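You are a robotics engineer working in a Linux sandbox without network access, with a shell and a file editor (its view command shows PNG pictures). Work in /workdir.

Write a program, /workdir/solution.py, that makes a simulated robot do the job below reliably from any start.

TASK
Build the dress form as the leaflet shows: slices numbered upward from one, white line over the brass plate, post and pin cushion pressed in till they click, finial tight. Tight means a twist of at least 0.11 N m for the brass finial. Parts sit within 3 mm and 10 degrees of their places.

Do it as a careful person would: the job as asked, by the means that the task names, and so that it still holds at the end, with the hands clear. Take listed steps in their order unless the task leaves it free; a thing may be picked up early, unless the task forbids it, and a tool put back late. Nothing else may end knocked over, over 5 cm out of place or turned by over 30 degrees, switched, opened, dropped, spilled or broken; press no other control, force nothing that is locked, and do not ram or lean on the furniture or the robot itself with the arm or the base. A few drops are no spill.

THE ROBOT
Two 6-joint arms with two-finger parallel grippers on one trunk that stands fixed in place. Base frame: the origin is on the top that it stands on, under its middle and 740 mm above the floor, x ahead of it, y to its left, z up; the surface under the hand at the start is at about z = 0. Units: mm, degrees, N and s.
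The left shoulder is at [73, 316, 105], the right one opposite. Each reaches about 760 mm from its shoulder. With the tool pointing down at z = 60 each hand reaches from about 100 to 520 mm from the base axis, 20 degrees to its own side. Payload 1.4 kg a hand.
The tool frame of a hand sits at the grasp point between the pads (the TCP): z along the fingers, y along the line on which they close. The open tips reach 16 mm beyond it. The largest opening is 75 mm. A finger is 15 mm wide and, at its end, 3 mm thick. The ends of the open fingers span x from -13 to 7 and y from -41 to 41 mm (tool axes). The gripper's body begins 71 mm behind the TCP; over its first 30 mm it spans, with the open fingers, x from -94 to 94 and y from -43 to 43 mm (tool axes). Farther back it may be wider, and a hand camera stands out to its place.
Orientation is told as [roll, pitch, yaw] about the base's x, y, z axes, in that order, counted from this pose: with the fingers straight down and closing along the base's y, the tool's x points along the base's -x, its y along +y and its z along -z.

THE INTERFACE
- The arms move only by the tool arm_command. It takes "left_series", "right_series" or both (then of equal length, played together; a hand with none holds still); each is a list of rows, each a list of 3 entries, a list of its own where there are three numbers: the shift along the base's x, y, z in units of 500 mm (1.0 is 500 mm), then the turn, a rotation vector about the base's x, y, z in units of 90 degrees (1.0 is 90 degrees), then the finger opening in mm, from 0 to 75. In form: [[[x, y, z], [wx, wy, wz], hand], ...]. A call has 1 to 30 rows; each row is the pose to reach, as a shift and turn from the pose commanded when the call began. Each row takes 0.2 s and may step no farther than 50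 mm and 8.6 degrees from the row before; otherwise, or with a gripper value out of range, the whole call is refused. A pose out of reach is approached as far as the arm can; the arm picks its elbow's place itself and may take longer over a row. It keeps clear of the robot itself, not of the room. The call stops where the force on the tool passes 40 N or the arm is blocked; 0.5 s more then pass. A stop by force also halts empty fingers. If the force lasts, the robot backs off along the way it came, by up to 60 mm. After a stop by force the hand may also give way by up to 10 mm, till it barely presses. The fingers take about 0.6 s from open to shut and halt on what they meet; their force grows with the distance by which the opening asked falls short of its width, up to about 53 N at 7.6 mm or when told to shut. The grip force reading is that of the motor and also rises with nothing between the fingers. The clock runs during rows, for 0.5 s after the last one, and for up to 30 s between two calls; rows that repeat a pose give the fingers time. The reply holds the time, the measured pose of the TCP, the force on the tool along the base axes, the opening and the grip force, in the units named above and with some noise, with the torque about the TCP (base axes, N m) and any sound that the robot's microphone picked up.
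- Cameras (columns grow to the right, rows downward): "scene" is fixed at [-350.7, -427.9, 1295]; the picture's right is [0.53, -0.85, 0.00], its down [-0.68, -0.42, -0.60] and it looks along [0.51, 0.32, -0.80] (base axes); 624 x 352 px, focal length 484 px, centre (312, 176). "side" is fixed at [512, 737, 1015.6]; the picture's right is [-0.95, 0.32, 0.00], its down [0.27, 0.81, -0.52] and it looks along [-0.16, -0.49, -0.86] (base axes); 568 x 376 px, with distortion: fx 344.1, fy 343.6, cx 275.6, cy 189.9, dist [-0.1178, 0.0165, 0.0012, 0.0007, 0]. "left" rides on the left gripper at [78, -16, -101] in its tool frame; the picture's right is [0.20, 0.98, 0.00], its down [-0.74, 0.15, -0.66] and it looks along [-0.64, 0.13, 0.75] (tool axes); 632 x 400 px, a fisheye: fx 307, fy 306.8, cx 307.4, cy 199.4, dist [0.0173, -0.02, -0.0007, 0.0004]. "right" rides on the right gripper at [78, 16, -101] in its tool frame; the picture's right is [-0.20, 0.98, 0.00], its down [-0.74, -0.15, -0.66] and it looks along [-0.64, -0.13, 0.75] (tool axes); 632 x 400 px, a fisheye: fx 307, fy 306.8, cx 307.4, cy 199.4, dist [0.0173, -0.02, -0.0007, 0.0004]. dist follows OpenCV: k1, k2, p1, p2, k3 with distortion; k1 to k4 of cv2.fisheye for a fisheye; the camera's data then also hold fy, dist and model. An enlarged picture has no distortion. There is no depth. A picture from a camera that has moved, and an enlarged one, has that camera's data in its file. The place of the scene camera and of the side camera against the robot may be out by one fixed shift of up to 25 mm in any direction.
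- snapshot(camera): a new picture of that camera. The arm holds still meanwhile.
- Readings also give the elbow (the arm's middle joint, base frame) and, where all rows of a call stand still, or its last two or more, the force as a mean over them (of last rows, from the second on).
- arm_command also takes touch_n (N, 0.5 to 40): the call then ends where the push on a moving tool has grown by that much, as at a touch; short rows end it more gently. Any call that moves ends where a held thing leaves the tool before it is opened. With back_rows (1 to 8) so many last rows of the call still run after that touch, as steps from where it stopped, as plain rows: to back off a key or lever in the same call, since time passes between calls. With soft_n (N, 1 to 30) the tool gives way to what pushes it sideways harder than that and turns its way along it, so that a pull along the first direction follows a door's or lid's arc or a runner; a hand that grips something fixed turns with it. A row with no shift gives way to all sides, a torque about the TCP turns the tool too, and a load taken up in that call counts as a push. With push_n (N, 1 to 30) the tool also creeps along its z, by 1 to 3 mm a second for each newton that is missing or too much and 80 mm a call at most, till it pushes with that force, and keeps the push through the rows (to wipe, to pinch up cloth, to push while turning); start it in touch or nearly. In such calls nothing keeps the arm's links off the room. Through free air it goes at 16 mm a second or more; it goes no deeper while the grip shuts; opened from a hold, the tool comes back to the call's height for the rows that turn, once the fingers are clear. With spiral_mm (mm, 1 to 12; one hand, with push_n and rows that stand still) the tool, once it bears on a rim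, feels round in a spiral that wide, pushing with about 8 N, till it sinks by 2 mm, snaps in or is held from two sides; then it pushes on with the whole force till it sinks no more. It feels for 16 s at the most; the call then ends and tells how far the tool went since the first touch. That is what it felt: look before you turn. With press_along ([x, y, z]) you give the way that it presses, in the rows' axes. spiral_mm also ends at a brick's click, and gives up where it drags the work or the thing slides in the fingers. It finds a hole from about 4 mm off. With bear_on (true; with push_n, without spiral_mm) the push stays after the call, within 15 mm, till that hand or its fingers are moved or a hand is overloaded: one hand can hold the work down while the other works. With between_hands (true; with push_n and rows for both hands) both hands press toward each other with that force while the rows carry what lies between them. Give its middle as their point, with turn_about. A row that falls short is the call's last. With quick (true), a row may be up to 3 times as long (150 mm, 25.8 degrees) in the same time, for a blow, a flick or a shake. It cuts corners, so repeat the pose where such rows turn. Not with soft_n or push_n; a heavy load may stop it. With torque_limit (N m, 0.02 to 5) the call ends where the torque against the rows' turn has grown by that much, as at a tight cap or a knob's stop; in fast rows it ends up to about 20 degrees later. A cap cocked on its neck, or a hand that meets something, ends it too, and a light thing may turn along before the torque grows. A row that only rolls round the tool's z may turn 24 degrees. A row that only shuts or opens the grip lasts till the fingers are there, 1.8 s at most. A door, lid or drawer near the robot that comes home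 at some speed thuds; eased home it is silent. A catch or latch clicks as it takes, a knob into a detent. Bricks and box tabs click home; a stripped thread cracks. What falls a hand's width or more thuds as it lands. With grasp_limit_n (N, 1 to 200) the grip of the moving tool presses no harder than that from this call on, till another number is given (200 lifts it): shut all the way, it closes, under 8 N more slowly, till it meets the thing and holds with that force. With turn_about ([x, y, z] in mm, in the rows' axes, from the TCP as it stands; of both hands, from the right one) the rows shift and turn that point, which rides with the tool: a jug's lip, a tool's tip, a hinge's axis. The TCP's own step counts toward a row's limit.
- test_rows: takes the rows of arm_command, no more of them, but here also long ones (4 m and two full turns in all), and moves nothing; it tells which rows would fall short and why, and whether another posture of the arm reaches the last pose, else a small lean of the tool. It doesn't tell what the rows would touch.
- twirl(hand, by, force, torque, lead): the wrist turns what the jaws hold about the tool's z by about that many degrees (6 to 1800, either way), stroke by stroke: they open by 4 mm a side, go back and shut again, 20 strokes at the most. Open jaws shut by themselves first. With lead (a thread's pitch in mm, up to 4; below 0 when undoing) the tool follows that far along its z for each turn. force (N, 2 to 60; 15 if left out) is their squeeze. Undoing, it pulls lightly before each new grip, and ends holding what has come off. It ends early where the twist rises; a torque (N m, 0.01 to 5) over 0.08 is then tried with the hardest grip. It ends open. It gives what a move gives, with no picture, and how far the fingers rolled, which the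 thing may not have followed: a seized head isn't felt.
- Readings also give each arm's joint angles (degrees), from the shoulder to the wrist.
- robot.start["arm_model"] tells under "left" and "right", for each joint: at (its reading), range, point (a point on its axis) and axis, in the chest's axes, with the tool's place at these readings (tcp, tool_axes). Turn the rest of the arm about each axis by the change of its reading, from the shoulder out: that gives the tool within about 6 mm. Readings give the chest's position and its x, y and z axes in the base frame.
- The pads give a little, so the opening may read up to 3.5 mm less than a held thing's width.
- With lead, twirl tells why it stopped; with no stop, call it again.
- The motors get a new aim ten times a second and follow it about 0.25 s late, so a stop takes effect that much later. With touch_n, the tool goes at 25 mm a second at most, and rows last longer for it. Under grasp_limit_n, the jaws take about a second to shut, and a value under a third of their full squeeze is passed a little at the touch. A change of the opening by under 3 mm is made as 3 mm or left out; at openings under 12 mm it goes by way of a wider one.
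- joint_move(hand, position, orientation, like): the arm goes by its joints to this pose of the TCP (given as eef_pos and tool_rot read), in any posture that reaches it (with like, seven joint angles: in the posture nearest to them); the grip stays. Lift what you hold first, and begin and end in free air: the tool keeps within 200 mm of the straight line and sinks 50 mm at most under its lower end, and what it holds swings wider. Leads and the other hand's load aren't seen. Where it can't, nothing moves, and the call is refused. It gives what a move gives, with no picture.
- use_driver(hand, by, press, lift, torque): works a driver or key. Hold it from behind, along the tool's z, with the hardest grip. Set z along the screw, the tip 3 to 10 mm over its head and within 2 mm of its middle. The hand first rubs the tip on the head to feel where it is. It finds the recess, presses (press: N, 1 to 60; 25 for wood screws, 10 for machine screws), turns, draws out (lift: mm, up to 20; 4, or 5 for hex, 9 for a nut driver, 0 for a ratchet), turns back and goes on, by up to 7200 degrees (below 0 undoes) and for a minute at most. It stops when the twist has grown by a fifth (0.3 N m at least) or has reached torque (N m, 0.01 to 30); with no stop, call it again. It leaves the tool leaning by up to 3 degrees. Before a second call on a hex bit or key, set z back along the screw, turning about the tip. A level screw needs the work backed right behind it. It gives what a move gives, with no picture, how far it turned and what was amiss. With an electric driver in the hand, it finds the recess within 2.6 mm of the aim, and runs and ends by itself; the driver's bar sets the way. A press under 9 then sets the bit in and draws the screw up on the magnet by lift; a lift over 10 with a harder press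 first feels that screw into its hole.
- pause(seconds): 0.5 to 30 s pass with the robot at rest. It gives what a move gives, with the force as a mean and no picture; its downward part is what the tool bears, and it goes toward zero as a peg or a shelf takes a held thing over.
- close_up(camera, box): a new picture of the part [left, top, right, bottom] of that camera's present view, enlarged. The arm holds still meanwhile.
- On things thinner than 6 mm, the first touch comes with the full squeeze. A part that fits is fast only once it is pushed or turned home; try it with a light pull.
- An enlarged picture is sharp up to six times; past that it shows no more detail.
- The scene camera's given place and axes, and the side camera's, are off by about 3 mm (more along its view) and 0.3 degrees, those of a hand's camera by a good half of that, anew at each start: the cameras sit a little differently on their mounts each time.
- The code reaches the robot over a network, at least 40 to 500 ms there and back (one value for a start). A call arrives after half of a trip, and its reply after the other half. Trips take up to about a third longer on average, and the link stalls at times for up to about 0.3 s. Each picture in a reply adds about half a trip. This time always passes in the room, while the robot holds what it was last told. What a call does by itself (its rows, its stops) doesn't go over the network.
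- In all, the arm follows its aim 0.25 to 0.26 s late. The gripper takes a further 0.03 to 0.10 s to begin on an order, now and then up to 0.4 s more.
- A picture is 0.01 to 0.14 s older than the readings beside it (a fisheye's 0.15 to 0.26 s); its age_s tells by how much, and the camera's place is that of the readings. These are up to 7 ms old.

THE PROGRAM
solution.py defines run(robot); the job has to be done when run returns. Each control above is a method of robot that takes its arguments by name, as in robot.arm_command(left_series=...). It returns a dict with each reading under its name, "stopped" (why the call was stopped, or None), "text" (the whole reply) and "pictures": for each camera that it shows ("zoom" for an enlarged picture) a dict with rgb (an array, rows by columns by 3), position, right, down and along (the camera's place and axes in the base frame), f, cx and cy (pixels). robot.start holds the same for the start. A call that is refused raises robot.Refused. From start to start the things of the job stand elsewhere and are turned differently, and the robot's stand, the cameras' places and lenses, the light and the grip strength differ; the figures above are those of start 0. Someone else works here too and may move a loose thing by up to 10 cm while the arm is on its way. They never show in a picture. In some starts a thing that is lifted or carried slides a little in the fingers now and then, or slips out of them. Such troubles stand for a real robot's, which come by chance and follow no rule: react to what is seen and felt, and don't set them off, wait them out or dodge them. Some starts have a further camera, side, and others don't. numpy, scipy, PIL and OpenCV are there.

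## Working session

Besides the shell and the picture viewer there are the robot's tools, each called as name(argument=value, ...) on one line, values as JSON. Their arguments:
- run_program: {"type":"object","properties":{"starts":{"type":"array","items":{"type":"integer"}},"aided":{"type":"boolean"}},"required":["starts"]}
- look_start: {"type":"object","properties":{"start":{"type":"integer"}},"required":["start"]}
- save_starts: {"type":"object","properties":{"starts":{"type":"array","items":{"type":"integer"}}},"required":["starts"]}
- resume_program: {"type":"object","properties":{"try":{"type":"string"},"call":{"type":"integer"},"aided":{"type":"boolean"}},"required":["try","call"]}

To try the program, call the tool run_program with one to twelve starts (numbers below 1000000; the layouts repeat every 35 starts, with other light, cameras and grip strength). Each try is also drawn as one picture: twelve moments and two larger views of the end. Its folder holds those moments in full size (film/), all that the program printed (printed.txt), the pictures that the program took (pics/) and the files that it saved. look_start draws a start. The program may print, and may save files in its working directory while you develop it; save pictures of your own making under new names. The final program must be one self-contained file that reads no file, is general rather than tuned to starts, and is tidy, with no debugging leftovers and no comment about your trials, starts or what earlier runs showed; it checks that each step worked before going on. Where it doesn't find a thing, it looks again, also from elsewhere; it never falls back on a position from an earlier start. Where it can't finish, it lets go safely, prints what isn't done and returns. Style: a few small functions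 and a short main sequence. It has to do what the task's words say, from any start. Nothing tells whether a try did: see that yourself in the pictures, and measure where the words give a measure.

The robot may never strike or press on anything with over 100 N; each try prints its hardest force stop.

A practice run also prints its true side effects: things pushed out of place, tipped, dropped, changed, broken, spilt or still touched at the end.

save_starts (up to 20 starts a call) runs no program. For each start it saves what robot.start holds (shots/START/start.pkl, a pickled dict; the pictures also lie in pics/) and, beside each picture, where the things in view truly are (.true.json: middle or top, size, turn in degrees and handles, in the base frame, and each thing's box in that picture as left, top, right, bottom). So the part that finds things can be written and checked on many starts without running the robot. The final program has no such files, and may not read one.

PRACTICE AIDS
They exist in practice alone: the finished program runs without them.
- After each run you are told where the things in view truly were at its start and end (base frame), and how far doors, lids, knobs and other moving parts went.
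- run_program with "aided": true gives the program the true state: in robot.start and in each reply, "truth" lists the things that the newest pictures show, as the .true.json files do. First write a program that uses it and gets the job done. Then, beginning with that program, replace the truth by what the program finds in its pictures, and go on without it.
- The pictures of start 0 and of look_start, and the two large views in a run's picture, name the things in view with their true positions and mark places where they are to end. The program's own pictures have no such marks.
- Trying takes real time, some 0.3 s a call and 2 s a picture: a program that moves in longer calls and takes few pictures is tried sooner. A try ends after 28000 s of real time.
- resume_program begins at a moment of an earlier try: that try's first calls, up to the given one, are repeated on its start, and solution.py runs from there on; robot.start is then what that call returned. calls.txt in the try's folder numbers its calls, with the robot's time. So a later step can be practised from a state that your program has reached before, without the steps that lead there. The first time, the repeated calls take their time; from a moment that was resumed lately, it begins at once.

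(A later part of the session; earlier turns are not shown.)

```bash
cd /workdir; cat src/d_cal.py src/e_fit.py
```

```text
# ---------------------------------------------------------------- calibration

def features(picture):
    grey = cv2.cvtColor(picture.rgb, cv2.COLOR_RGB2GRAY)
    mask = cv2.erode(picture.free.astype(np.uint8), np.ones((11, 11), np.uint8))
    spots, looks = cv2.SIFT_create(1200, contrastThreshold=0.015, enable_precise_upscale=True).detectAndCompute(grey, mask)
    if len(spots) < 8:
        return np.zeros((0, 3)), np.zeros((0, 128), np.float32)
    return picture.rays([spot.pt for spot in spots]), np.sqrt(looks / looks.sum(1, keepdims=True))


def matches(one, other):
    """Index pairs of features that look alike and fit one relative camera pose."""
    if min(len(one[0]), len(other[0])) < 12:
        return []
    alike = one[1] @ other[1].T
    second, best = np.sqrt(np.maximum(0, 2 - 2 * np.partition(alike, -2, 1)[:, -2:])).T
    pairs = np.stack([np.arange(len(alike)), alike.argmax(1)], 1)[best < 0.75 * second]
    if len(pairs) < 12:
        return []
    a, b = one[0][pairs[:, 0]], other[0][pairs[:, 1]]
    _, good = cv2.findEssentialMat(a[:, :2] / a[:, 2:], b[:, :2] / b[:, 2:], np.eye(3), cv2.RANSAC, 0.99, 0.004, 120)
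    return pairs[good[:, 0] > 0] if good is not None and good.sum() >= 12 else []


def crossing(eyes, rays):
    """The point nearest to some rays."""
    across = np.eye(3) - rays[:, :, None] * rays[:, None, :]
    return np.linalg.solve(across.sum(0) + 1e-6 * np.eye(3), np.einsum("nij,nj->i", across, eyes))


def tracks(pictures):
    """Points seen in several pictures, and their sightings as picture index, point index and ray."""
    found = [features(picture) for picture in pictures]
    group = {}
    for i, j in itertools.combinations(range(len(pictures)), 2):
        for a, b in matches(found[i], found[j]):
            joined = group.get((i, a), {(i, a)}) | group.get((j, b), {(j, b)})
            if len({index for index, _ in joined}) == len(joined):
                group.update({member: joined for member in joined})
    points, sightings = [], []
    for members in sorted({tuple(sorted(members)) for members in group.values() if len(members) > 2}):
        eyes = np.array([pictures[i].eye for i, _ in members])
        rays = np.array([pictures[i].pose[:3, :3] @ found[i][0][k] for i, k in members])
        point = crossing(eyes, rays)
        agree = (unit(point - eyes) * rays).sum(1) > np.cos(0.16)
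        if agree.sum() > 2 and norm(point - eyes).min() > 90:
            sightings += [(i, len(points), *found[i][0][k]) for (i, k), ok in zip(members, agree) if ok]
            points.append(point)
    if len(points) < 60:
        raise Failed("too few landmarks to calibrate the arms")
    sightings = np.array(sightings)
    return np.array(points), sightings[:, 0].astype(int), sightings[:, 1].astype(int), sightings[:, 2:]


def camera_slopes(arm, q, errors):
    """A camera's pose and how it shifts and turns with each of the arm's errors."""
    poses = np.array([arm.true_pose(q, e) @ arm.mount(e) for e in np.vstack([errors, errors + 0.01 * np.eye(len(errors))])])
    return poses[0], np.hstack([poses[1:, :3, 3] - poses[0, :3, 3], rotvec(poses[1:] @ inv(poses[0]))]).T / 0.01


def calibrate(arms, pictures):
    """Finds the joint offsets and camera mounts that make the pictures agree. Returns well seen points."""
    points, shot, point, rays = tracks(pictures)
    first = unit(np.cross(rays, [0, 1, 0]))
    sideways = np.stack([first, np.cross(rays, first)], 1) * pictures[0].focal[0]
    owner = [[arm.name for arm in arms].index(picture.hand) for picture in pictures]
    joints = [arms[k].read_joints(p.read_pose @ inv(arms[k].given_mount)) for k, p in zip(owner, pictures)]
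    count, size = len(pictures), len(ERROR_SPREAD)
    shared = size * len(arms)
    spread = np.concatenate([np.tile(ERROR_SPREAD, len(arms)), np.full(6 * count, 0.14)])
    values = np.zeros(len(spread))
    for step in range(18):
        poses, slopes = np.zeros((count, 4, 4)), np.zeros((count, 6, len(values)))
        for i, k in enumerate(owner):
            errors, play = slice(size * k, size * (k + 1)), slice(shared + 6 * i, shared + 6 * i + 6)
            poses[i], slopes[i, :, errors] = camera_slopes(arms[k], joints[i] + values[play], values[errors])
            slopes[i, :, play] = slopes[i, :, errors][:, OFFSET]
        away = points[point] - poses[shot, :3, 3]
        across = np.einsum("nij,nkj->nik", sideways, poses[shot, :3, :3]) / norm(away)[:, None, None]
        miss = np.einsum("nij,nj->ni", across, away)
        by_point = across - miss[:, :, None] * away[:, None] / norm(away)[:, None, None] ** 2
        by_camera = np.concatenate([-by_point, np.radians(np.cross(by_point, away[:, None]))], 2)
        weight = 4 / (1 + (norm(miss) / max(0.7, 20 * 0.65 ** step)) ** 2)
        camera_step, point_step = bundle_step(by_camera, by_point, miss, weight, shot, point,
                                              slopes.reshape(6 * count, -1), values, spread)
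        values, points = values + camera_step, points + point_step
    for k, arm in enumerate(arms):
        arm.errors = values[size * k:size * (k + 1)]
    for picture, pose, k in zip(pictures, poses, owner):
        picture.pose, picture.mount, picture._free = pose, arms[k].mount(), None
    good = norm(miss) < 1.0
    if min(good[np.array(owner)[shot] == k].sum() for k in range(len(arms))) < 150:
        raise Failed("the pictures do not agree well enough to calibrate the arms")
    firmness = np.zeros((len(points), 3, 3))
    np.add.at(firmness, point[good], np.einsum("nij,nik->njk", by_point, by_point)[good])
    return points[(np.bincount(point[good], minlength=len(points)) > 2) & (np.linalg.eigvalsh(firmness)[:, 0] > 0.02)]


def bundle_step(by_camera, by_point, miss, weight, shot, point, slopes, values, spread):
    """One Gauss-Newton step for the calibration values and the points."""
    cameras, count = len(slopes) // 6, point.max() + 1
    both = np.concatenate([by_camera, by_point], 2)
    square = np.einsum("n,nij,nik->njk", weight, both, both)
    pull = np.einsum("n,nij,ni->nj", weight, both, miss)
    cc, pp, cp = np.zeros((cameras, cameras, 6, 6)), np.zeros((count, 3, 3)), np.zeros((cameras, count, 6, 3))
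    c, p = np.zeros((cameras, 6)), np.zeros((count, 3))
    for total, index, part in ((cc, (shot, shot), square[:, :6, :6]), (pp, point, square[:, 6:, 6:]),
                               (cp, (shot, point), square[:, :6, 6:]), (c, shot, pull[:, :6]), (p, point, pull[:, 6:])):
        np.add.at(total, index, part)
    loose = np.linalg.inv(pp + 1e-5 * np.eye(3))
    cc, coupled, cp = (m.transpose(0, 2, 1, 3).reshape(6 * cameras, -1) for m in (cc, cp @ loose, cp))
    matrix = slopes.T @ (cc - coupled @ cp.T) @ slopes + np.diag(spread ** -2.0)
    step = -np.linalg.solve(matrix, slopes.T @ (c.ravel() - coupled @ p.ravel()) + values / spread ** 2)
    return step, -np.einsum("nij,nj->ni", loose, p + (cp.T @ (slopes @ step)).reshape(-1, 3))


# azimuth, distance and height of the hand; its azimuth against that, tilt and spin
INNER_VIEWS = [(-55, 250, 160, 0, 6, -60), (-50, 350, 150, 0, 8, 90), (-45, 400, 190, 10, 18, 0),
               (-40, 170, 160, 0, 6, 0), (-35, 200, 160, 0, 6, -85), (-25, 350, 150, 0, 10, 0),
               (-20, 280, 290, 10, 40, 0), (-15, 290, 165, -60, 22, -20), (-5, 330, 150, 0, 7, -95),
               (0, 300, 290, -25, 44, 0), (-5, 280, 165, 50, 22, 20), (0, 340, 150, 0, 9, 0), (0, 150, 160, 0, 7, 0)]
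OUTER_VIEWS = [(20, 330, 150, 0, 9, 0), (40, 170, 160, 0, 6, 0), (50, 350, 150, 0, 8, 95), (50, 420, 190, 0, 20, 0),
               (75, 420, 170, 0, 14, 0), (80, 380, 150, 0, 10, -90), (80, 200, 160, 0, 6, 0), (95, 170, 150, 0, 6, 60)]


def view_poses(arm, views):
    return [tool(arm.foot + distance * toward(arm.side * azimuth) + UP * height,
                 arm.side * (azimuth + off), tilt, arm.side * spin)
            for azimuth, distance, height, off, tilt, spin in views]


# ---------------------------------------------------------------- fitting known shapes to pictures
# A shape is a table of samples: point, tangent (zero on a smooth wall), the normals of the two faces
# that meet there, and 1 or -1 where the left side is known to be brighter or darker.

def edge(corners, normal=UP, other=None, bright=0, step=2.0):
    """Samples along straight lines."""
    corners, rows = np.array(corners, float), []
    for a, b in zip(corners, corners[1:]):
        count = max(2, int(norm(b - a) / step))
        rows += [[*(a + (b - a) * (i + 0.5) / count), *unit(b - a), *normal, *(normal if other is None else other), bright]
                 for i in range(count)]
    return np.array(rows)


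def patch(xs, ys, z, bright, step=1.5):
    """The rim of a rectangle that is brighter or darker than the face it lies on."""
    return edge([(xs[i], ys[j], z) for i, j in ((0, 0), (1, 0), (1, 1), (0, 1), (0, 0))], bright=bright, step=step)


def oval(z, front, back=None, side=None, power=2.0):
    """A level, counter-clockwise outline around the z axis."""
    x, y, _ = toward(np.arange(0.0, 360, 5)).T
    sizes = np.where(x > 0, front, back or front), side or front
    radius = (np.abs(x) ** power + np.abs(y) ** power) ** (-1 / power)
    return np.stack([x * radius * sizes[0], y * radius * sizes[1], 0 * x + z], 1)


def along(outline):
    return unit(np.roll(outline, -1, -2) - np.roll(outline, 1, -2))


def rim(outline, normal, other, bright=0):
    every = max(1, round(1.5 / norm(outline[1] - outline[0])))
    columns = np.broadcast_arrays(outline, along(outline), normal, other)
    return np.hstack([*columns, np.full((len(outline), 1), bright)])[::every]


def loft(outlines):
    """Samples of the solid between outlines, given from the bottom up."""
    rings = np.array(outlines)
    walls = unit(np.cross(along(rings[:-1] + rings[1:]), rings[1:] - rings[:-1]))
    faces = [-UP, *walls, UP]
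    rows = [rim(ring, below, above) for ring, below, above in zip(rings, faces, faces[1:])
            if np.mean(np.sum(below * above, -1)) < 0.8]
    for low, high, wall in zip(rings, rings[1:], walls):
        count = int(norm(high - low).mean() / 1.5) + 1
        rows += [np.hstack([low + (high - low) * (i + 0.5) / count, 0 * wall, wall, wall, 0 * wall[:, :1]])
                 for i in range(count)]
    return np.concatenate(rows)


def in_sight(shape, eye, discs):
    """The samples that show as an edge from the eye, with their tangents; discs (z, radius) may hide them."""
    points, tangents, normal, other = np.split(shape[:, :12], 4, 1)
    view = unit(eye - points)
    facing = np.maximum(np.sum(normal * view, 1), np.sum(other * view, 1))
    smooth = ~tangents.any(1)
    seen = np.where(smooth, np.abs(facing) < 0.045, facing > 0.04)
    for z, radius in discs:
        way = (z - points[:, 2]) / (view[:, 2] + 1e-9)
        seen &= (way < 0.1) | (norm((points + way[:, None] * view)[:, :2]) > radius)
    across = unit(np.where(smooth[:, None], normal, np.cross(view, tangents)))
    return points[seen], across[seen], np.cross(across, view)[seen], shape[seen, 12]


def seen_edges(model, pose, picture):
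    """Evenly spread points on the model's edges that a picture shows: points, directions across and ahead, brighter side."""
    points, across, ahead, bright = in_sight(model.shape, apply(inv(pose), picture.eye), model.discs)
    points, across, ahead = apply(pose, points), across @ pose[:3, :3].T, ahead @ pose[:3, :3].T
    pixels = picture.project(points)
    cells = np.rint(pixels / max(1, picture.focal[0] / norm(pose[:3, 3] - picture.eye)))
    keep = np.unique(cells @ [1e5, 1], return_index=True)[1]
    keep = np.sort(keep[picture.shows(pixels[keep])])
    return points[keep], across[keep], ahead[keep], bright[keep]


def edge_offsets(model, pose, picture, reach):
    """Where the picture has each edge of the model: points, directions across, offsets (mm), and clarity."""
    points, across, ahead, bright = seen_edges(model, pose, picture)
    if len(points) < 8:
        return np.zeros((0, 3)), np.zeros((0, 3)), np.zeros(0), np.zeros(0)
    at = picture.project(points)
    by_across, by_ahead = picture.project(points + np.array([across, ahead])) - at
    scale = np.median(norm(by_across))
    step = max(reach / 10, 0.35 / scale)
    offsets = np.arange(-12, 13) * step
    line = at[:, None] + offsets[:, None] * by_across[:, None]
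    image = picture.smoothed(step * scale)
    colours = np.mean([picture.colours(line + side * by_ahead[:, None], image) for side in (-0.6, 0, 0.6)], 0)
    change = colours[:, 2:] - colours[:, :-2]
    strength = np.where(bright[:, None], bright[:, None] * change.sum(2) / 1.7, norm(change)).clip(0)
    strength *= picture.shows(line[:, 1:-1]) * max(1, 1 / (step * scale))
    rows = np.arange(len(at))
    best = 1 + (np.sqrt(strength) * np.exp(-(offsets[1:-1] / (12 * step)) ** 2))[:, 1:-1].argmax(1)
    before, peak, after = (strength[rows, best + i] for i in (-1, 0, 1))
    between_steps = np.clip((after - before) / np.maximum(2 * (2 * peak - before - after), 1e-6), -1, 1)
    clarity = peak ** 2 / (peak ** 2 + 0.08 ** 2) * (peak >= np.maximum(before, after))
    return points, across, offsets[best + 1] + between_steps * step, clarity


@dataclass
class Guess:
    """A rough pose of a model. spread tells how far it may be out: shifts along and turns about the pivot's axes."""
    model: object
    pose: np.ndarray
    pictures: list
    spread: tuple
    pivot: np.ndarray = None

    def __post_init__(self):
        self.pivot = frame(at=self.pose[:3, 3]) if self.pivot is None else self.pivot

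    def centre(self, pose):
        return (pose @ inv(self.pose) @ self.pivot)[:3, 3]

    def gone(self, pose):
        return np.concatenate([self.centre(pose) - self.pivot[:3, 3], rotvec(pose @ inv(self.pose))])

    @property
    def firmness(self):
        axes = block_diag(self.pivot[:3, :3], self.pivot[:3, :3])
        return axes * np.array(self.spread, float) ** -2.0 @ axes.T


def fit_together(guesses, starts, play, reach):
    """Moves models onto their edges in the same views, each of which may be out by its play (mm).

    Returns the poses and, for each model, how well each of its edge points is met.
    """
    poses, shifts, views = list(starts), np.zeros((len(play), 3)), 6 * len(guesses)
    firmness = block_diag(*(guess.firmness for guess in guesses), np.diag(np.repeat(play, 3) ** -2.0))
    grain = min(norm(guesses[0].pivot[:3, 3] - picture.eye) / picture.focal[0] for picture in guesses[0].pictures)
    for span in np.geomspace(reach, min(reach, 1.0), 4).repeat(2):
        rows, centres = [], [guess.centre(pose) for guess, pose in zip(guesses, poses)]
        for k, (guess, pose) in enumerate(zip(guesses, poses)):
            for i, picture in enumerate(guess.pictures):
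                points, across, offsets, clarity = edge_offsets(guess.model, shifted(pose, shifts[i]), picture, span)
                slopes = np.zeros((len(points), len(firmness)))
                slopes[:, 6 * k:6 * k + 6] = np.hstack([across, np.radians(np.cross(points - centres[k], across))])
                slopes[:, views + 3 * i:views + 3 * i + 3] = across
                rows.append((slopes, offsets, clarity, np.full(len(points), k)))
        slopes, offsets, clarity, owner = map(np.concatenate, zip(*rows))
        gone = np.concatenate([guess.gone(pose) for guess, pose in zip(guesses, poses)] + [shifts.ravel()])
        step, width = np.zeros(len(firmness)), max(span / 4, grain / 2)
        for scale in (2 * width, width, width, width):
            weight = clarity / (1 + ((offsets - slopes @ step) / scale) ** 2) ** 2 / (9 * width ** 2)
            step = np.linalg.solve(slopes.T * weight @ slopes + firmness, slopes.T @ (weight * offsets) - firmness @ gone)
        poses = [shifted(turned(pose, by[3:], centre), by[:3]) for pose, centre, by in zip(poses, centres, step[:views].reshape(-1, 6))]
        shifts += step[views:].reshape(-1, 3)
    met = clarity * np.exp(-((offsets - slopes @ step) / max(0.6, 1.2 * grain)) ** 2)
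    return poses, [met[owner == k] for k in range(len(guesses))]


def share(met):
    return float(met.sum() / max(20, len(met)))


def likely_poses(guess, step):
    """The shifted poses within a guess's spread that lay most of its edges on edges of the pictures, with their merits."""
    counts = (2.2 * np.array(guess.spread[:3]) / step).astype(int)
    grid = (np.moveaxis(np.indices(2 * counts + 1), 0, -1) - counts) * step
    moves, total, seen = grid.reshape(-1, 3) @ guess.pivot[:3, :3].T, 0.0, 0
    for picture in guess.pictures:
        points, _, ahead, _ = seen_edges(guess.model, guess.pose, picture)
        every = len(points) // 150 + 1
        if len(points) > 8:
            points, ahead, seen = points[::every], ahead[::every], seen + len(points)
            at = picture.project(points)
            angle, slopes = np.radians(2 * heading(picture.project(points + ahead) - at)), picture.project(points + np.eye(3)[:, None]) - at
            lines = picture.colours(at + np.tensordot(moves, slopes, 1), picture.lines(step * np.median(norm(slopes).max(0))))
            total = total + every * (lines[..., 0] @ np.cos(angle) + lines[..., 1] @ np.sin(angle))
    merit = np.reshape(total - 0.01 * max(seen, 1) * norm(grid / guess.spread[:3]).ravel() ** 2, grid.shape[:3])
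    peaks = np.flatnonzero(merit == ndimage.maximum_filter(merit, 5))
    return [(merit.flat[i], guess, shifted(guess.pose, moves[i])) for i in peaks[np.argsort(-merit.flat[peaks])[:2]]]


@dataclass
class Fit:
    """A model's pose, the share of its edges that are met there, and the weight of that evidence."""
    pose: np.ndarray
    score: float
    weight: float


def locate(*guesses, tries=2, step=1.0):
    """The best fit of a model near any of some guesses."""
    starts, fits = sorted((start for guess in guesses for start in likely_poses(guess, step)), key=lambda start: -start[0]), []
    for _, guess, start in starts[:tries]:
        play = [0.7 if len(guess.pictures) > 1 else 0.01] * len(guess.pictures)
        (pose,), (met,) = fit_together([guess], [start], play, 2.5 * step)
        doubt = 0.005 * guess.gone(pose) @ guess.firmness @ guess.gone(pose)
        fits.append(Fit(pose, share(met), np.sum(met - 0.35 - doubt)))
    return max(fits, key=lambda fit: fit.weight)


def locate_widely(guess, turns, spread):
    """Like locate; where the model is not plainly there, it is also sought farther off and turned about the pivot's axes."""
    fit, axes = locate(guess), guess.pivot[:3, :3]
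    if fit.score > 0.75:
        return fit
    wide = [Guess(guess.model, turned(guess.pose, axes @ turn, guess.pivot[:3, 3]), guess.pictures, spread, guess.pivot) for turn in turns]
    other = locate(*wide, tries=8, step=2.0).pose
    other = locate(Guess(guess.model, other, guess.pictures, guess.spread, frame(axes, guess.centre(other))))
    return other if other.weight > 1.2 * fit.weight and other.score > fit.score + 0.04 else fit
```

```bash
cd /workdir; cat src/f_things.py src/g_bench.py src/h_table.py
```

```text
# ---------------------------------------------------------------- the kit
# A part's origin is on its axis, in its bottom face; a slice's x runs along its white line.
# The base's origin is on the socket's axis, on top of the plate; the brass plate lies toward its -x.

SECTIONS = [(23, 27, 40), (25, 29, 42), (25, 29, 42), (24.5, 26.5, 39.5), (23, 22, 35), (21, 19, 30), (22, 19, 30.5),
            (25, 21, 33), (32, 22, 36), (30, 23, 38), (23, 23, 41), (17.5, 19, 42), (15.5, 16.5, 26)]
SLICE, HOLE, PLATE, SOCKET, POST, SHOULDER_AT, BOARD = 13.0, 5.27, 10.0, 23.0, 258.0, 243.2, 8.0
PIN, BOARD_SIZE = np.array([0.0, -56.0, 0.0]), np.array([300.0, 290.0])
NUMERALS = [  # the print on the labels, 16 x 16 dots each
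    "00c001c007c007c001c001c001c001c001c001c001c001c001c001c001c000c0",
    "03c007e00ff00e700e700e70007000e001e001c00380078007000ff00ff00ff0",
    "038007e00fe00e700e7000f001e001e000e000700e700e700ef00fe007e00000",
    "01e003e003e003e007e007e006e006e00ee00ee00ef00ff00ff000e000e00060",
    "07e00fe00fe00e000e800fe00ff00e70007000700e700e700ef00fe007e00000",
    "07001f801fc039c039c038003f803f803fc039c039c039c039c01f9c1f9c0000",
    "0ff00ff00ff000f000e000e001c001c003c00380038003800780070007000700",
    "038007e00ff00e700e700ff007e007e00ff00e700e700e700ff007e007e00000",
    "06001f803fc039c039c039c039c03fc01fc00dc001c039c039c03f9c1f9c0000",
    "0c701cfc7dfc7dde1dce1dce1dce1dce1dce1dce1dce1dce1dde1dfc1cfc0000",
    "06180e383ef83ef80e380e380e380e380e380e380e380e380e380e380e380618",
    "1c783cfc7dfe7dce1dce1dce1c0e1c1c1c3c1c381c701ce01ce01dfe1dfe19fe"]


@dataclass(eq=False)
class Thing:
    name: str
    shape: np.ndarray                 # edge samples
    solid: np.ndarray                 # points on its surface
    waist: float = 0.0                # the height at which it is pinched
    depth: float = 0.0                # how far the fingertips may reach below that
    seat: np.ndarray = None           # its place in the base's frame
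    discs: list = field(default_factory=list)
    number: int = 0
    rests: tuple = (0,)               # the angles at which its axis can lean on a level floor
    tint: tuple = None                # its brightness, redness and yellowness against the boards
    pose: np.ndarray = None
    mounted: bool = False

    @property
    def height(self):
        return self.solid[:, 2].max()

    @property
    def points(self):
        return apply(self.pose, self.solid)

    @property
    def middle(self):
        return apply(self.pose, UP * self.height / 2)

    @property
    def radius(self):
        return norm(self.solid - UP * self.height / 2).max()


def skin(outlines):
    return np.concatenate([outline[::3] for outline in outlines])


def label_of(number):
    """Middle and half size of a slice's label."""
    return np.array([0, -(SECTIONS[number][2] + 6) / 2, SLICE]), 7.57 if number == 12 else 9.07


def hole_and_line(front):
    line = edge([(front, 2.13, SLICE), (7.35, 2.13, SLICE), (7.35, -2.13, SLICE), (front, -2.13, SLICE)], bright=1)
    return np.concatenate([patch((-HOLE, HOLE), (-HOLE, HOLE), SLICE, -1), line])


def any_slice():
    """What all slices have in common."""
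    sides = [edge([(9 * side, -20 - 4 * side, SLICE), (9 * side, -20 + 4 * side, SLICE)], bright=1, step=1) for side in (-1, 1)]
    return Thing("slice", np.concatenate([hole_and_line(20), *sides]), skin([oval(z, 23, 23, 36) for z in (0, SLICE)]))


def body_slice(number):
    outlines = [oval(z, *SECTIONS[k], power=2.3) for z, k in ((0, number - 1), (SLICE, number))]
    (_, y, _), half = label_of(number)
    marks = [hole_and_line(SECTIONS[number][0] - 0.5), patch((-half, half), (y - half, y + half), SLICE, 1)]
    return Thing(f"slice {number}", np.concatenate([loft(outlines), *marks]), skin(outlines), 7, 6.2,
                 flat(UP * (SOCKET + 39 + SLICE * (number - 1)), 180), number=number)


def turned_part(name, profile, waist, depth, seat, hole=True, **more):
    outlines = [oval(z, radius) for radius, z in profile]
    bore = [rim(oval(profile[-1][1] - 0.8, 7.5), UP, UP, -1)] if hole else []
    return Thing(name, np.concatenate([loft(outlines), *bore]), skin(outlines[::1 + len(outlines) // 8]),
                 waist, depth, frame(at=seat), **more)


def dome(radius, z, height):
    return [(radius * np.cos(a), z + height * np.sin(a)) for a in np.radians(np.arange(5, 90, 5))]


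def square_loft(profile):
    """The edges of a square column whose half width and height follow a profile."""
    rows, turns = [], rot(np.arange(4)[:, None] * UP * 90)
    faces = [-UP, *(unit(np.array([z - y, 0, a - b])) for (a, y), (b, z) in zip(profile, profile[1:])), UP]
    for turn, next_turn in zip(turns, np.roll(turns, -1, 0)):
        for (a, y), (b, z), face in zip(profile, profile[1:], faces[1:]):
            rows.append(edge([turn @ (a, a, y), turn @ (b, b, z)], turn @ face, next_turn @ face, step=1.0))
        for (a, z), below, above in zip(profile, faces, faces[1:]):
            rows.append(edge([turn @ (a, -a, z), turn @ (a, a, z)], turn @ below, turn @ above, step=1.0))
    return np.concatenate(rows)


def square_post():
    tip = loft([oval(z, radius) for radius, z in ((2.8, SHOULDER_AT + 4), (2.8, POST - 1.6), (1.8, POST))])
    bar = square_loft([(3.7, 0), (5, 1.3), (5, SHOULDER_AT), (3.1, SHOULDER_AT + 2.9)])
    near_an_end = np.abs(bar[:, 2] - SHOULDER_AT / 2) > SHOULDER_AT / 2 - 14
    shape = [bar[near_an_end | (bar[:, 2] % 6 < 1)], tip[tip[:, 2] > SHOULDER_AT + 4]]
    solid = np.concatenate([filled(box((-5, 5), (-5, 5), (0, SHOULDER_AT)), 11), [UP * POST]])
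    return Thing("post", np.concatenate(shape), solid, 125, 9, frame())


def base_plate():
    corners = [(35, 55), (-35, 55), (-35, -55), (35, -55)]
    outline = np.concatenate([(x, y, 0) + 25 * toward(90 * k + np.arange(0.0, 91, 15)) for k, (x, y) in enumerate(corners)])
    pin = loft([oval(z, radius)[::3] + PIN for radius, z in ((3.9, 0), (3.9, 10.5), (2.9, 11.5))])
    shape = [square_loft([(15.9, 0), (15.9, SOCKET)]), patch((-5.1, 5.1), (-5.1, 5.1), SOCKET, -1, 0.8),
             patch((-50.7, -32.6), (-27.9, 27.9), 0.3, 1), pin]
    return Thing("base", np.concatenate(shape), outline, 15, 10, frame())


def tray():
    """A board on which parts lie."""
    corners = box(*np.outer(BOARD_SIZE, [-0.5, 0.5]), (0, BOARD))
    ring = corners[[0, 1, 1, 0, 0], [0, 0, 1, 1, 0]]
    shape = [edge([a[k], b[k]], unit(np.cross(b[k] - a[k], UP)), face, step=6) for a, b in zip(ring, ring[1:]) for k, face in enumerate((-UP, UP))]
    return Thing("board", np.concatenate(shape), corners.reshape(-1, 3))


def kit():
    """The loose things, in the leaflet's order."""
    top = SOCKET + 39 + 12 * SLICE
    cushion = turned_part("pin cushion", [(18, 0), (18, 14), *dome(18.2, 14, 15.6)], 8, 7, PIN, hole=False,
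                          rests=(0, 90), tint=(-0.15, 0.5, -0.28))
    cushion.shape = np.concatenate([cushion.shape, rim(oval(14, 18.1), oval(0, 1), oval(0, 1))])
    return [cushion,
            square_post(),
            turned_part("collar", [(15, 0.6), (15, 8.2), (14.2, 9)], 5, 4.2, UP * SOCKET, tint=(0.05, 0, 0.47)),
            turned_part("stem", [(13, 0), (15, 4), (15, 25), (22, 25.01), (22, 30)], 27.5, 9, UP * (SOCKET + 9),
                        discs=[(25, 21.9)], rests=(0, 72, 180), tint=(-0.25, 0.05, -0.06)),
            *map(body_slice, range(1, 13)),
            turned_part("neck", [(14, 0.8), (14, 17), (13, 18)], 10, 8, UP * top, rests=(0, 90), tint=(0.27, -0.17, -0.14)),
            turned_part("neck ring", [(16, 0.8), (16, 6.5), (14.5, 8)], 4.5, 3.7, UP * (top + 18), tint=(-0.13, 0.05, -0.07)),
            turned_part("finial", [(12, 0), (12, 17), *dome(12, 17, 12.5)], 11, 7, UP * (top + 26), hole=False,
                        rests=(0, 90), tint=(0.05, 0.02, 0.57))]


MARKS = any_slice()


# ---------------------------------------------------------------- the table

class Bench:
    """What is known of the table: its floor, what stands on it for good, the kit and the arms."""

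    def __init__(self, robot):
        self.arms = [Arm(robot, "left"), Arm(robot, "right")]
        self.base, self.parts = base_plate(), kit()
        self.cushion, self.post, self.finial = self.parts[0], self.parts[1], self.parts[-1]
        self.floor = Ground()
        self.fixed = Ground(40 + 2 * np.maximum(0, Ground.PLACES[..., 0] - 480))

    def other(self, arm):
        return self.arms[arm is self.arms[0]]

    def footing(self):
        """The floor with the base's plate."""
        return self.floor if self.base.pose is None else self.floor.with_solid(self.base.points)

    def stand(self):
        """Heights of the robot's own stand and of the fixed things."""
        ground = self.fixed.with_points(np.array([[0, 0, 900.0]]), 38).with_points(np.array([[0, 0, 130.0]]), 62)
        for arm in self.arms:
            ground = ground.with_points(np.array([arm.foot + UP * 110]), 40)
            ground = ground.with_solid(arm.foot + box((-52, 52), (-117, 117), (0, 26)).reshape(-1, 3))
        return ground

    def things(self, *without):
        """The same with the base and the parts that are not in a hand."""
        ground = self.stand()
        if self.base.pose is not None and self.base not in without:
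            ground = ground.with_solid(apply(self.base.pose, box((-16, 16), (-16, 16), (0, SOCKET)).reshape(-1, 3)))
        for part in self.parts:
            if part.pose is not None and part not in without and all(part is not arm.load for arm in self.arms):
                ground = ground.with_solid(part.points)
        return ground

    def room(self, arm, *without, alone=False):
        other, ground = self.other(arm), self.things(*without)
        if not alone:
            ground = ground.with_points(other.body(other.joints[None], other.hand_points(75.0))[0][0], 16)
        return Room(arm, self.footing(), ground)

    def move(self, arm, pose):
        """Takes an arm to a pose; the other one makes way where it has to."""
        other = self.other(arm)
        if not other.load and self.room(arm).margin(pose, arm.gap) < self.room(arm, alone=True).margin(pose, arm.gap):
            self.park(other)
        try:
            travel(self.room(arm), pose)
        except Failed as failure:
            if other.load or "stopped" in str(failure):
                raise
            self.park(other)
            travel(self.room(arm), pose)

    def park(self, arm):
        travel(self.room(arm), tool(arm.foot + 120 * toward(arm.side * 30) + UP * 170, arm.side * 30, 15))

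    def set_base(self, pose):
        self.base.pose = pose
        for part in self.parts:
            if part.mounted:
                part.pose = pose @ part.seat


# ---------------------------------------------------------------- mapping the table

def tones(colours):
    """Brightness, redness and yellowness of logarithmic colours."""
    red, green, blue = np.moveaxis(colours, -1, 0)
    return np.stack([0.6 * green, red - green, green - blue], -1)


def overhead(pictures, places):
    """Tones at places: the median of the pictures that see them best; nan where none does."""
    layers, merits = [], []
    for picture in pictures:
        pixels, away = picture.project(places), picture.eye - places
        layers.append(picture.colours(pixels, picture.smoothed(1)))
        merits.append((picture.shows(pixels) * away[..., 2] / norm(away) ** 2).astype(np.float32))
    best = np.argsort(merits, 0)[-5:]
    hidden = np.take_along_axis(np.array(merits), best, 0) <= 0
    layers = np.ma.array(np.take_along_axis(np.array(layers), best[..., None], 0), mask=np.stack([hidden] * 3, -1))
    return tones(np.ma.median(layers, 0).filled(np.nan))


def inside(points, xs, ys):
    return (points[..., 0] > xs[0]) & (points[..., 0] < xs[1]) & (points[..., 1] > ys[0]) & (points[..., 1] < ys[1])


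def pattern_places(images, places, pattern, turns, count, allowed=True):
    """Level poses at which a pattern of weighted rectangles (weight, xs, ys) answers images of places best."""
    cell = norm(places[0][1, 0] - places[0][0, 0])
    reach = int(max(np.hypot(np.abs(xs).max(), np.abs(ys).max()) for _, xs, ys in pattern) / cell)
    grid = np.moveaxis(np.indices((2 * reach + 1,) * 2) - reach, 0, -1) * cell
    masks = [[weight * inside(grid @ rot(UP * turn)[:2, :2], xs, ys) for weight, xs, ys in pattern] for turn in turns]
    kernels = [sum(mask / np.count_nonzero(mask) for mask in group) for group in masks]
    images = [np.nan_to_num(image, nan=np.nanmedian(image)).astype(np.float32) for image in images]
    answers = np.array([cv2.filter2D(image, -1, kernel) * allowed for image in images for kernel in kernels])
    best, (layer, turn) = answers.max(0), np.divmod(answers.argmax(0), len(turns))
    peaks = sorted(map(tuple, np.argwhere((best == ndimage.maximum_filter(best, reach)) & (best > 0))), key=lambda peak: -best[peak])
    return [flat(places[layer[peak]][peak], turns[turn[peak]]) for peak in peaks[:count]]


def best_views(pictures, point, count):
    away = np.array([picture.eye for picture in pictures]) - point
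    merit = [picture.shows(picture.project(point)) for picture in pictures] * away[:, 2] / norm(away) ** 2
    return [pictures[i] for i in np.argsort(-merit)[:count] if merit[i] > 0]


def find_boards(pictures):
    """Poses of the two boards; they are redder than what is around them."""
    places = np.dstack([Ground.PLACES, np.full(Ground.SHAPE, BOARD)])[::2, ::2]
    board, (x, y) = tray(), BOARD_SIZE / 2
    pattern = [(1, (-x, x), (-y, y)), (-1, (-x - 30, x + 30), (-y - 30, y + 30))]
    fits = []
    for pose in pattern_places([overhead(pictures, places)[..., 1].clip(-0.15, 0.2)], [places], pattern, range(-44, 46, 2), 4):
        views = best_views(pictures, pose[:3, 3], 12)
        fit = locate(Guess(board, shifted(pose, -BOARD * UP), views, (3, 3, 6, 1, 1, 1)), step=2.5)
        fits.append(locate(Guess(board, fit.pose, views, (2, 2, 2, 1, 1, 1))))
    fits = sorted(fits, key=lambda fit: -fit.score)
    trace("boards", [round(fit.score, 2) for fit in fits])
    if len(fits) < 2 or fits[1].score < 0.3:
        raise Failed("the boards are not seen")
    return np.array([fit.pose for fit in fits[:2]])


def level(bench, pictures, points):
    """Moves the frame so that a nearly level plane through some points comes to z = 0. Returns that move."""
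    x, y, z = np.linalg.lstsq(points * [1, 1, 0] + UP, points[:, 2], rcond=None)[0]
    move = frame(rot(np.degrees([-y, x, 0]))) @ frame(at=-z * UP)
    for arm in bench.arms:
        arm.stand = move @ arm.stand
    for thing in [*pictures, *(thing for thing in [bench.base, *bench.parts] if thing.pose is not None)]:
        thing.pose = move @ thing.pose
    return move


def leaflet_heights(points):
    """Heights of the leaning plane on which most of the high landmarks lie."""
    high = points[points[:, 2] > 50]
    if len(high) < 20:
        raise Failed("the leaflet is not seen")
    triples = high[np.random.default_rng(0).integers(len(high), size=(300, 3))]
    normals = unit(np.cross(triples[:, 1] - triples[:, 0], triples[:, 2] - triples[:, 0]))
    near = np.abs(high @ normals.T - np.sum(normals * triples[:, 0], 1)) < 4 * norm(normals) - 1e-3
    sheet = high[near[:, near.sum(0).argmax()]]
    normal = np.linalg.svd(sheet - sheet.mean(0), full_matrices=False)[2][2]
    across = unit(np.cross(normal, UP))
    low, top = np.percentile(sheet @ across, [0, 100])
    heights = sheet.mean(0) @ normal / normal[2] - Ground.PLACES @ normal[:2] / normal[2]
    trace("leaflet", np.round([len(sheet), low, top, top - low, np.degrees(np.arcsin(abs(normal[2])))]))
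    return np.clip(heights, 0, 300) * (np.abs(Ground.PLACES @ across[:2] - (low + top) / 2) < (top - low) / 2 + 18)


def map_table(bench, pictures, points):
    """Levels the frame on the table and maps the boards, the leaflet, the cloths and the walls."""
    boards = find_boards(pictures)
    move = level(bench, pictures, apply(boards, tray().solid[::2]).reshape(-1, 3))
    boards, bench.floor = [flat(pose[:3, 3] * [1, 1, 0], heading(pose[:3, 0])) for pose in move @ boards], Ground()
    for pose in boards:
        bench.floor = bench.floor.with_solid(apply(pose, tray().solid))
    image, wood = overhead(pictures, bench.floor.surface[::2, ::2]).repeat(2, 0).repeat(2, 1), bench.floor.heights > 0
    bench.centre, bench.wood = np.mean(boards, 0)[:3, 3], np.nanmedian(image[wood], 0)
    mat = np.nanmedian(image[(bench.floor.grown(60).heights > 0) & ~wood, 1])
    redness = (image[..., 1] - mat) / (bench.wood[1] - mat)
    regions, _ = ndimage.label(Ground(redness < 0.25).opened(16).heights + bench.floor.grown(130).heights)
    local = apply(inv(boards[0]), bench.floor.surface)
    (_, right), (back, left) = np.percentile(local[regions == regions[wood][0], :2], [0.02, 99.98], 0)
    walls = ~inside(local, (-np.inf, back - 12), (right + 12, left - 12))
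    cloths = Ground((redness > 0.5) & (bench.floor.grown(12).heights == 0)).opened(36).grown(10).heights
    bench.fixed = Ground(np.max([900 * walls, 45 * cloths, leaflet_heights(apply(move, points))], 0))
```

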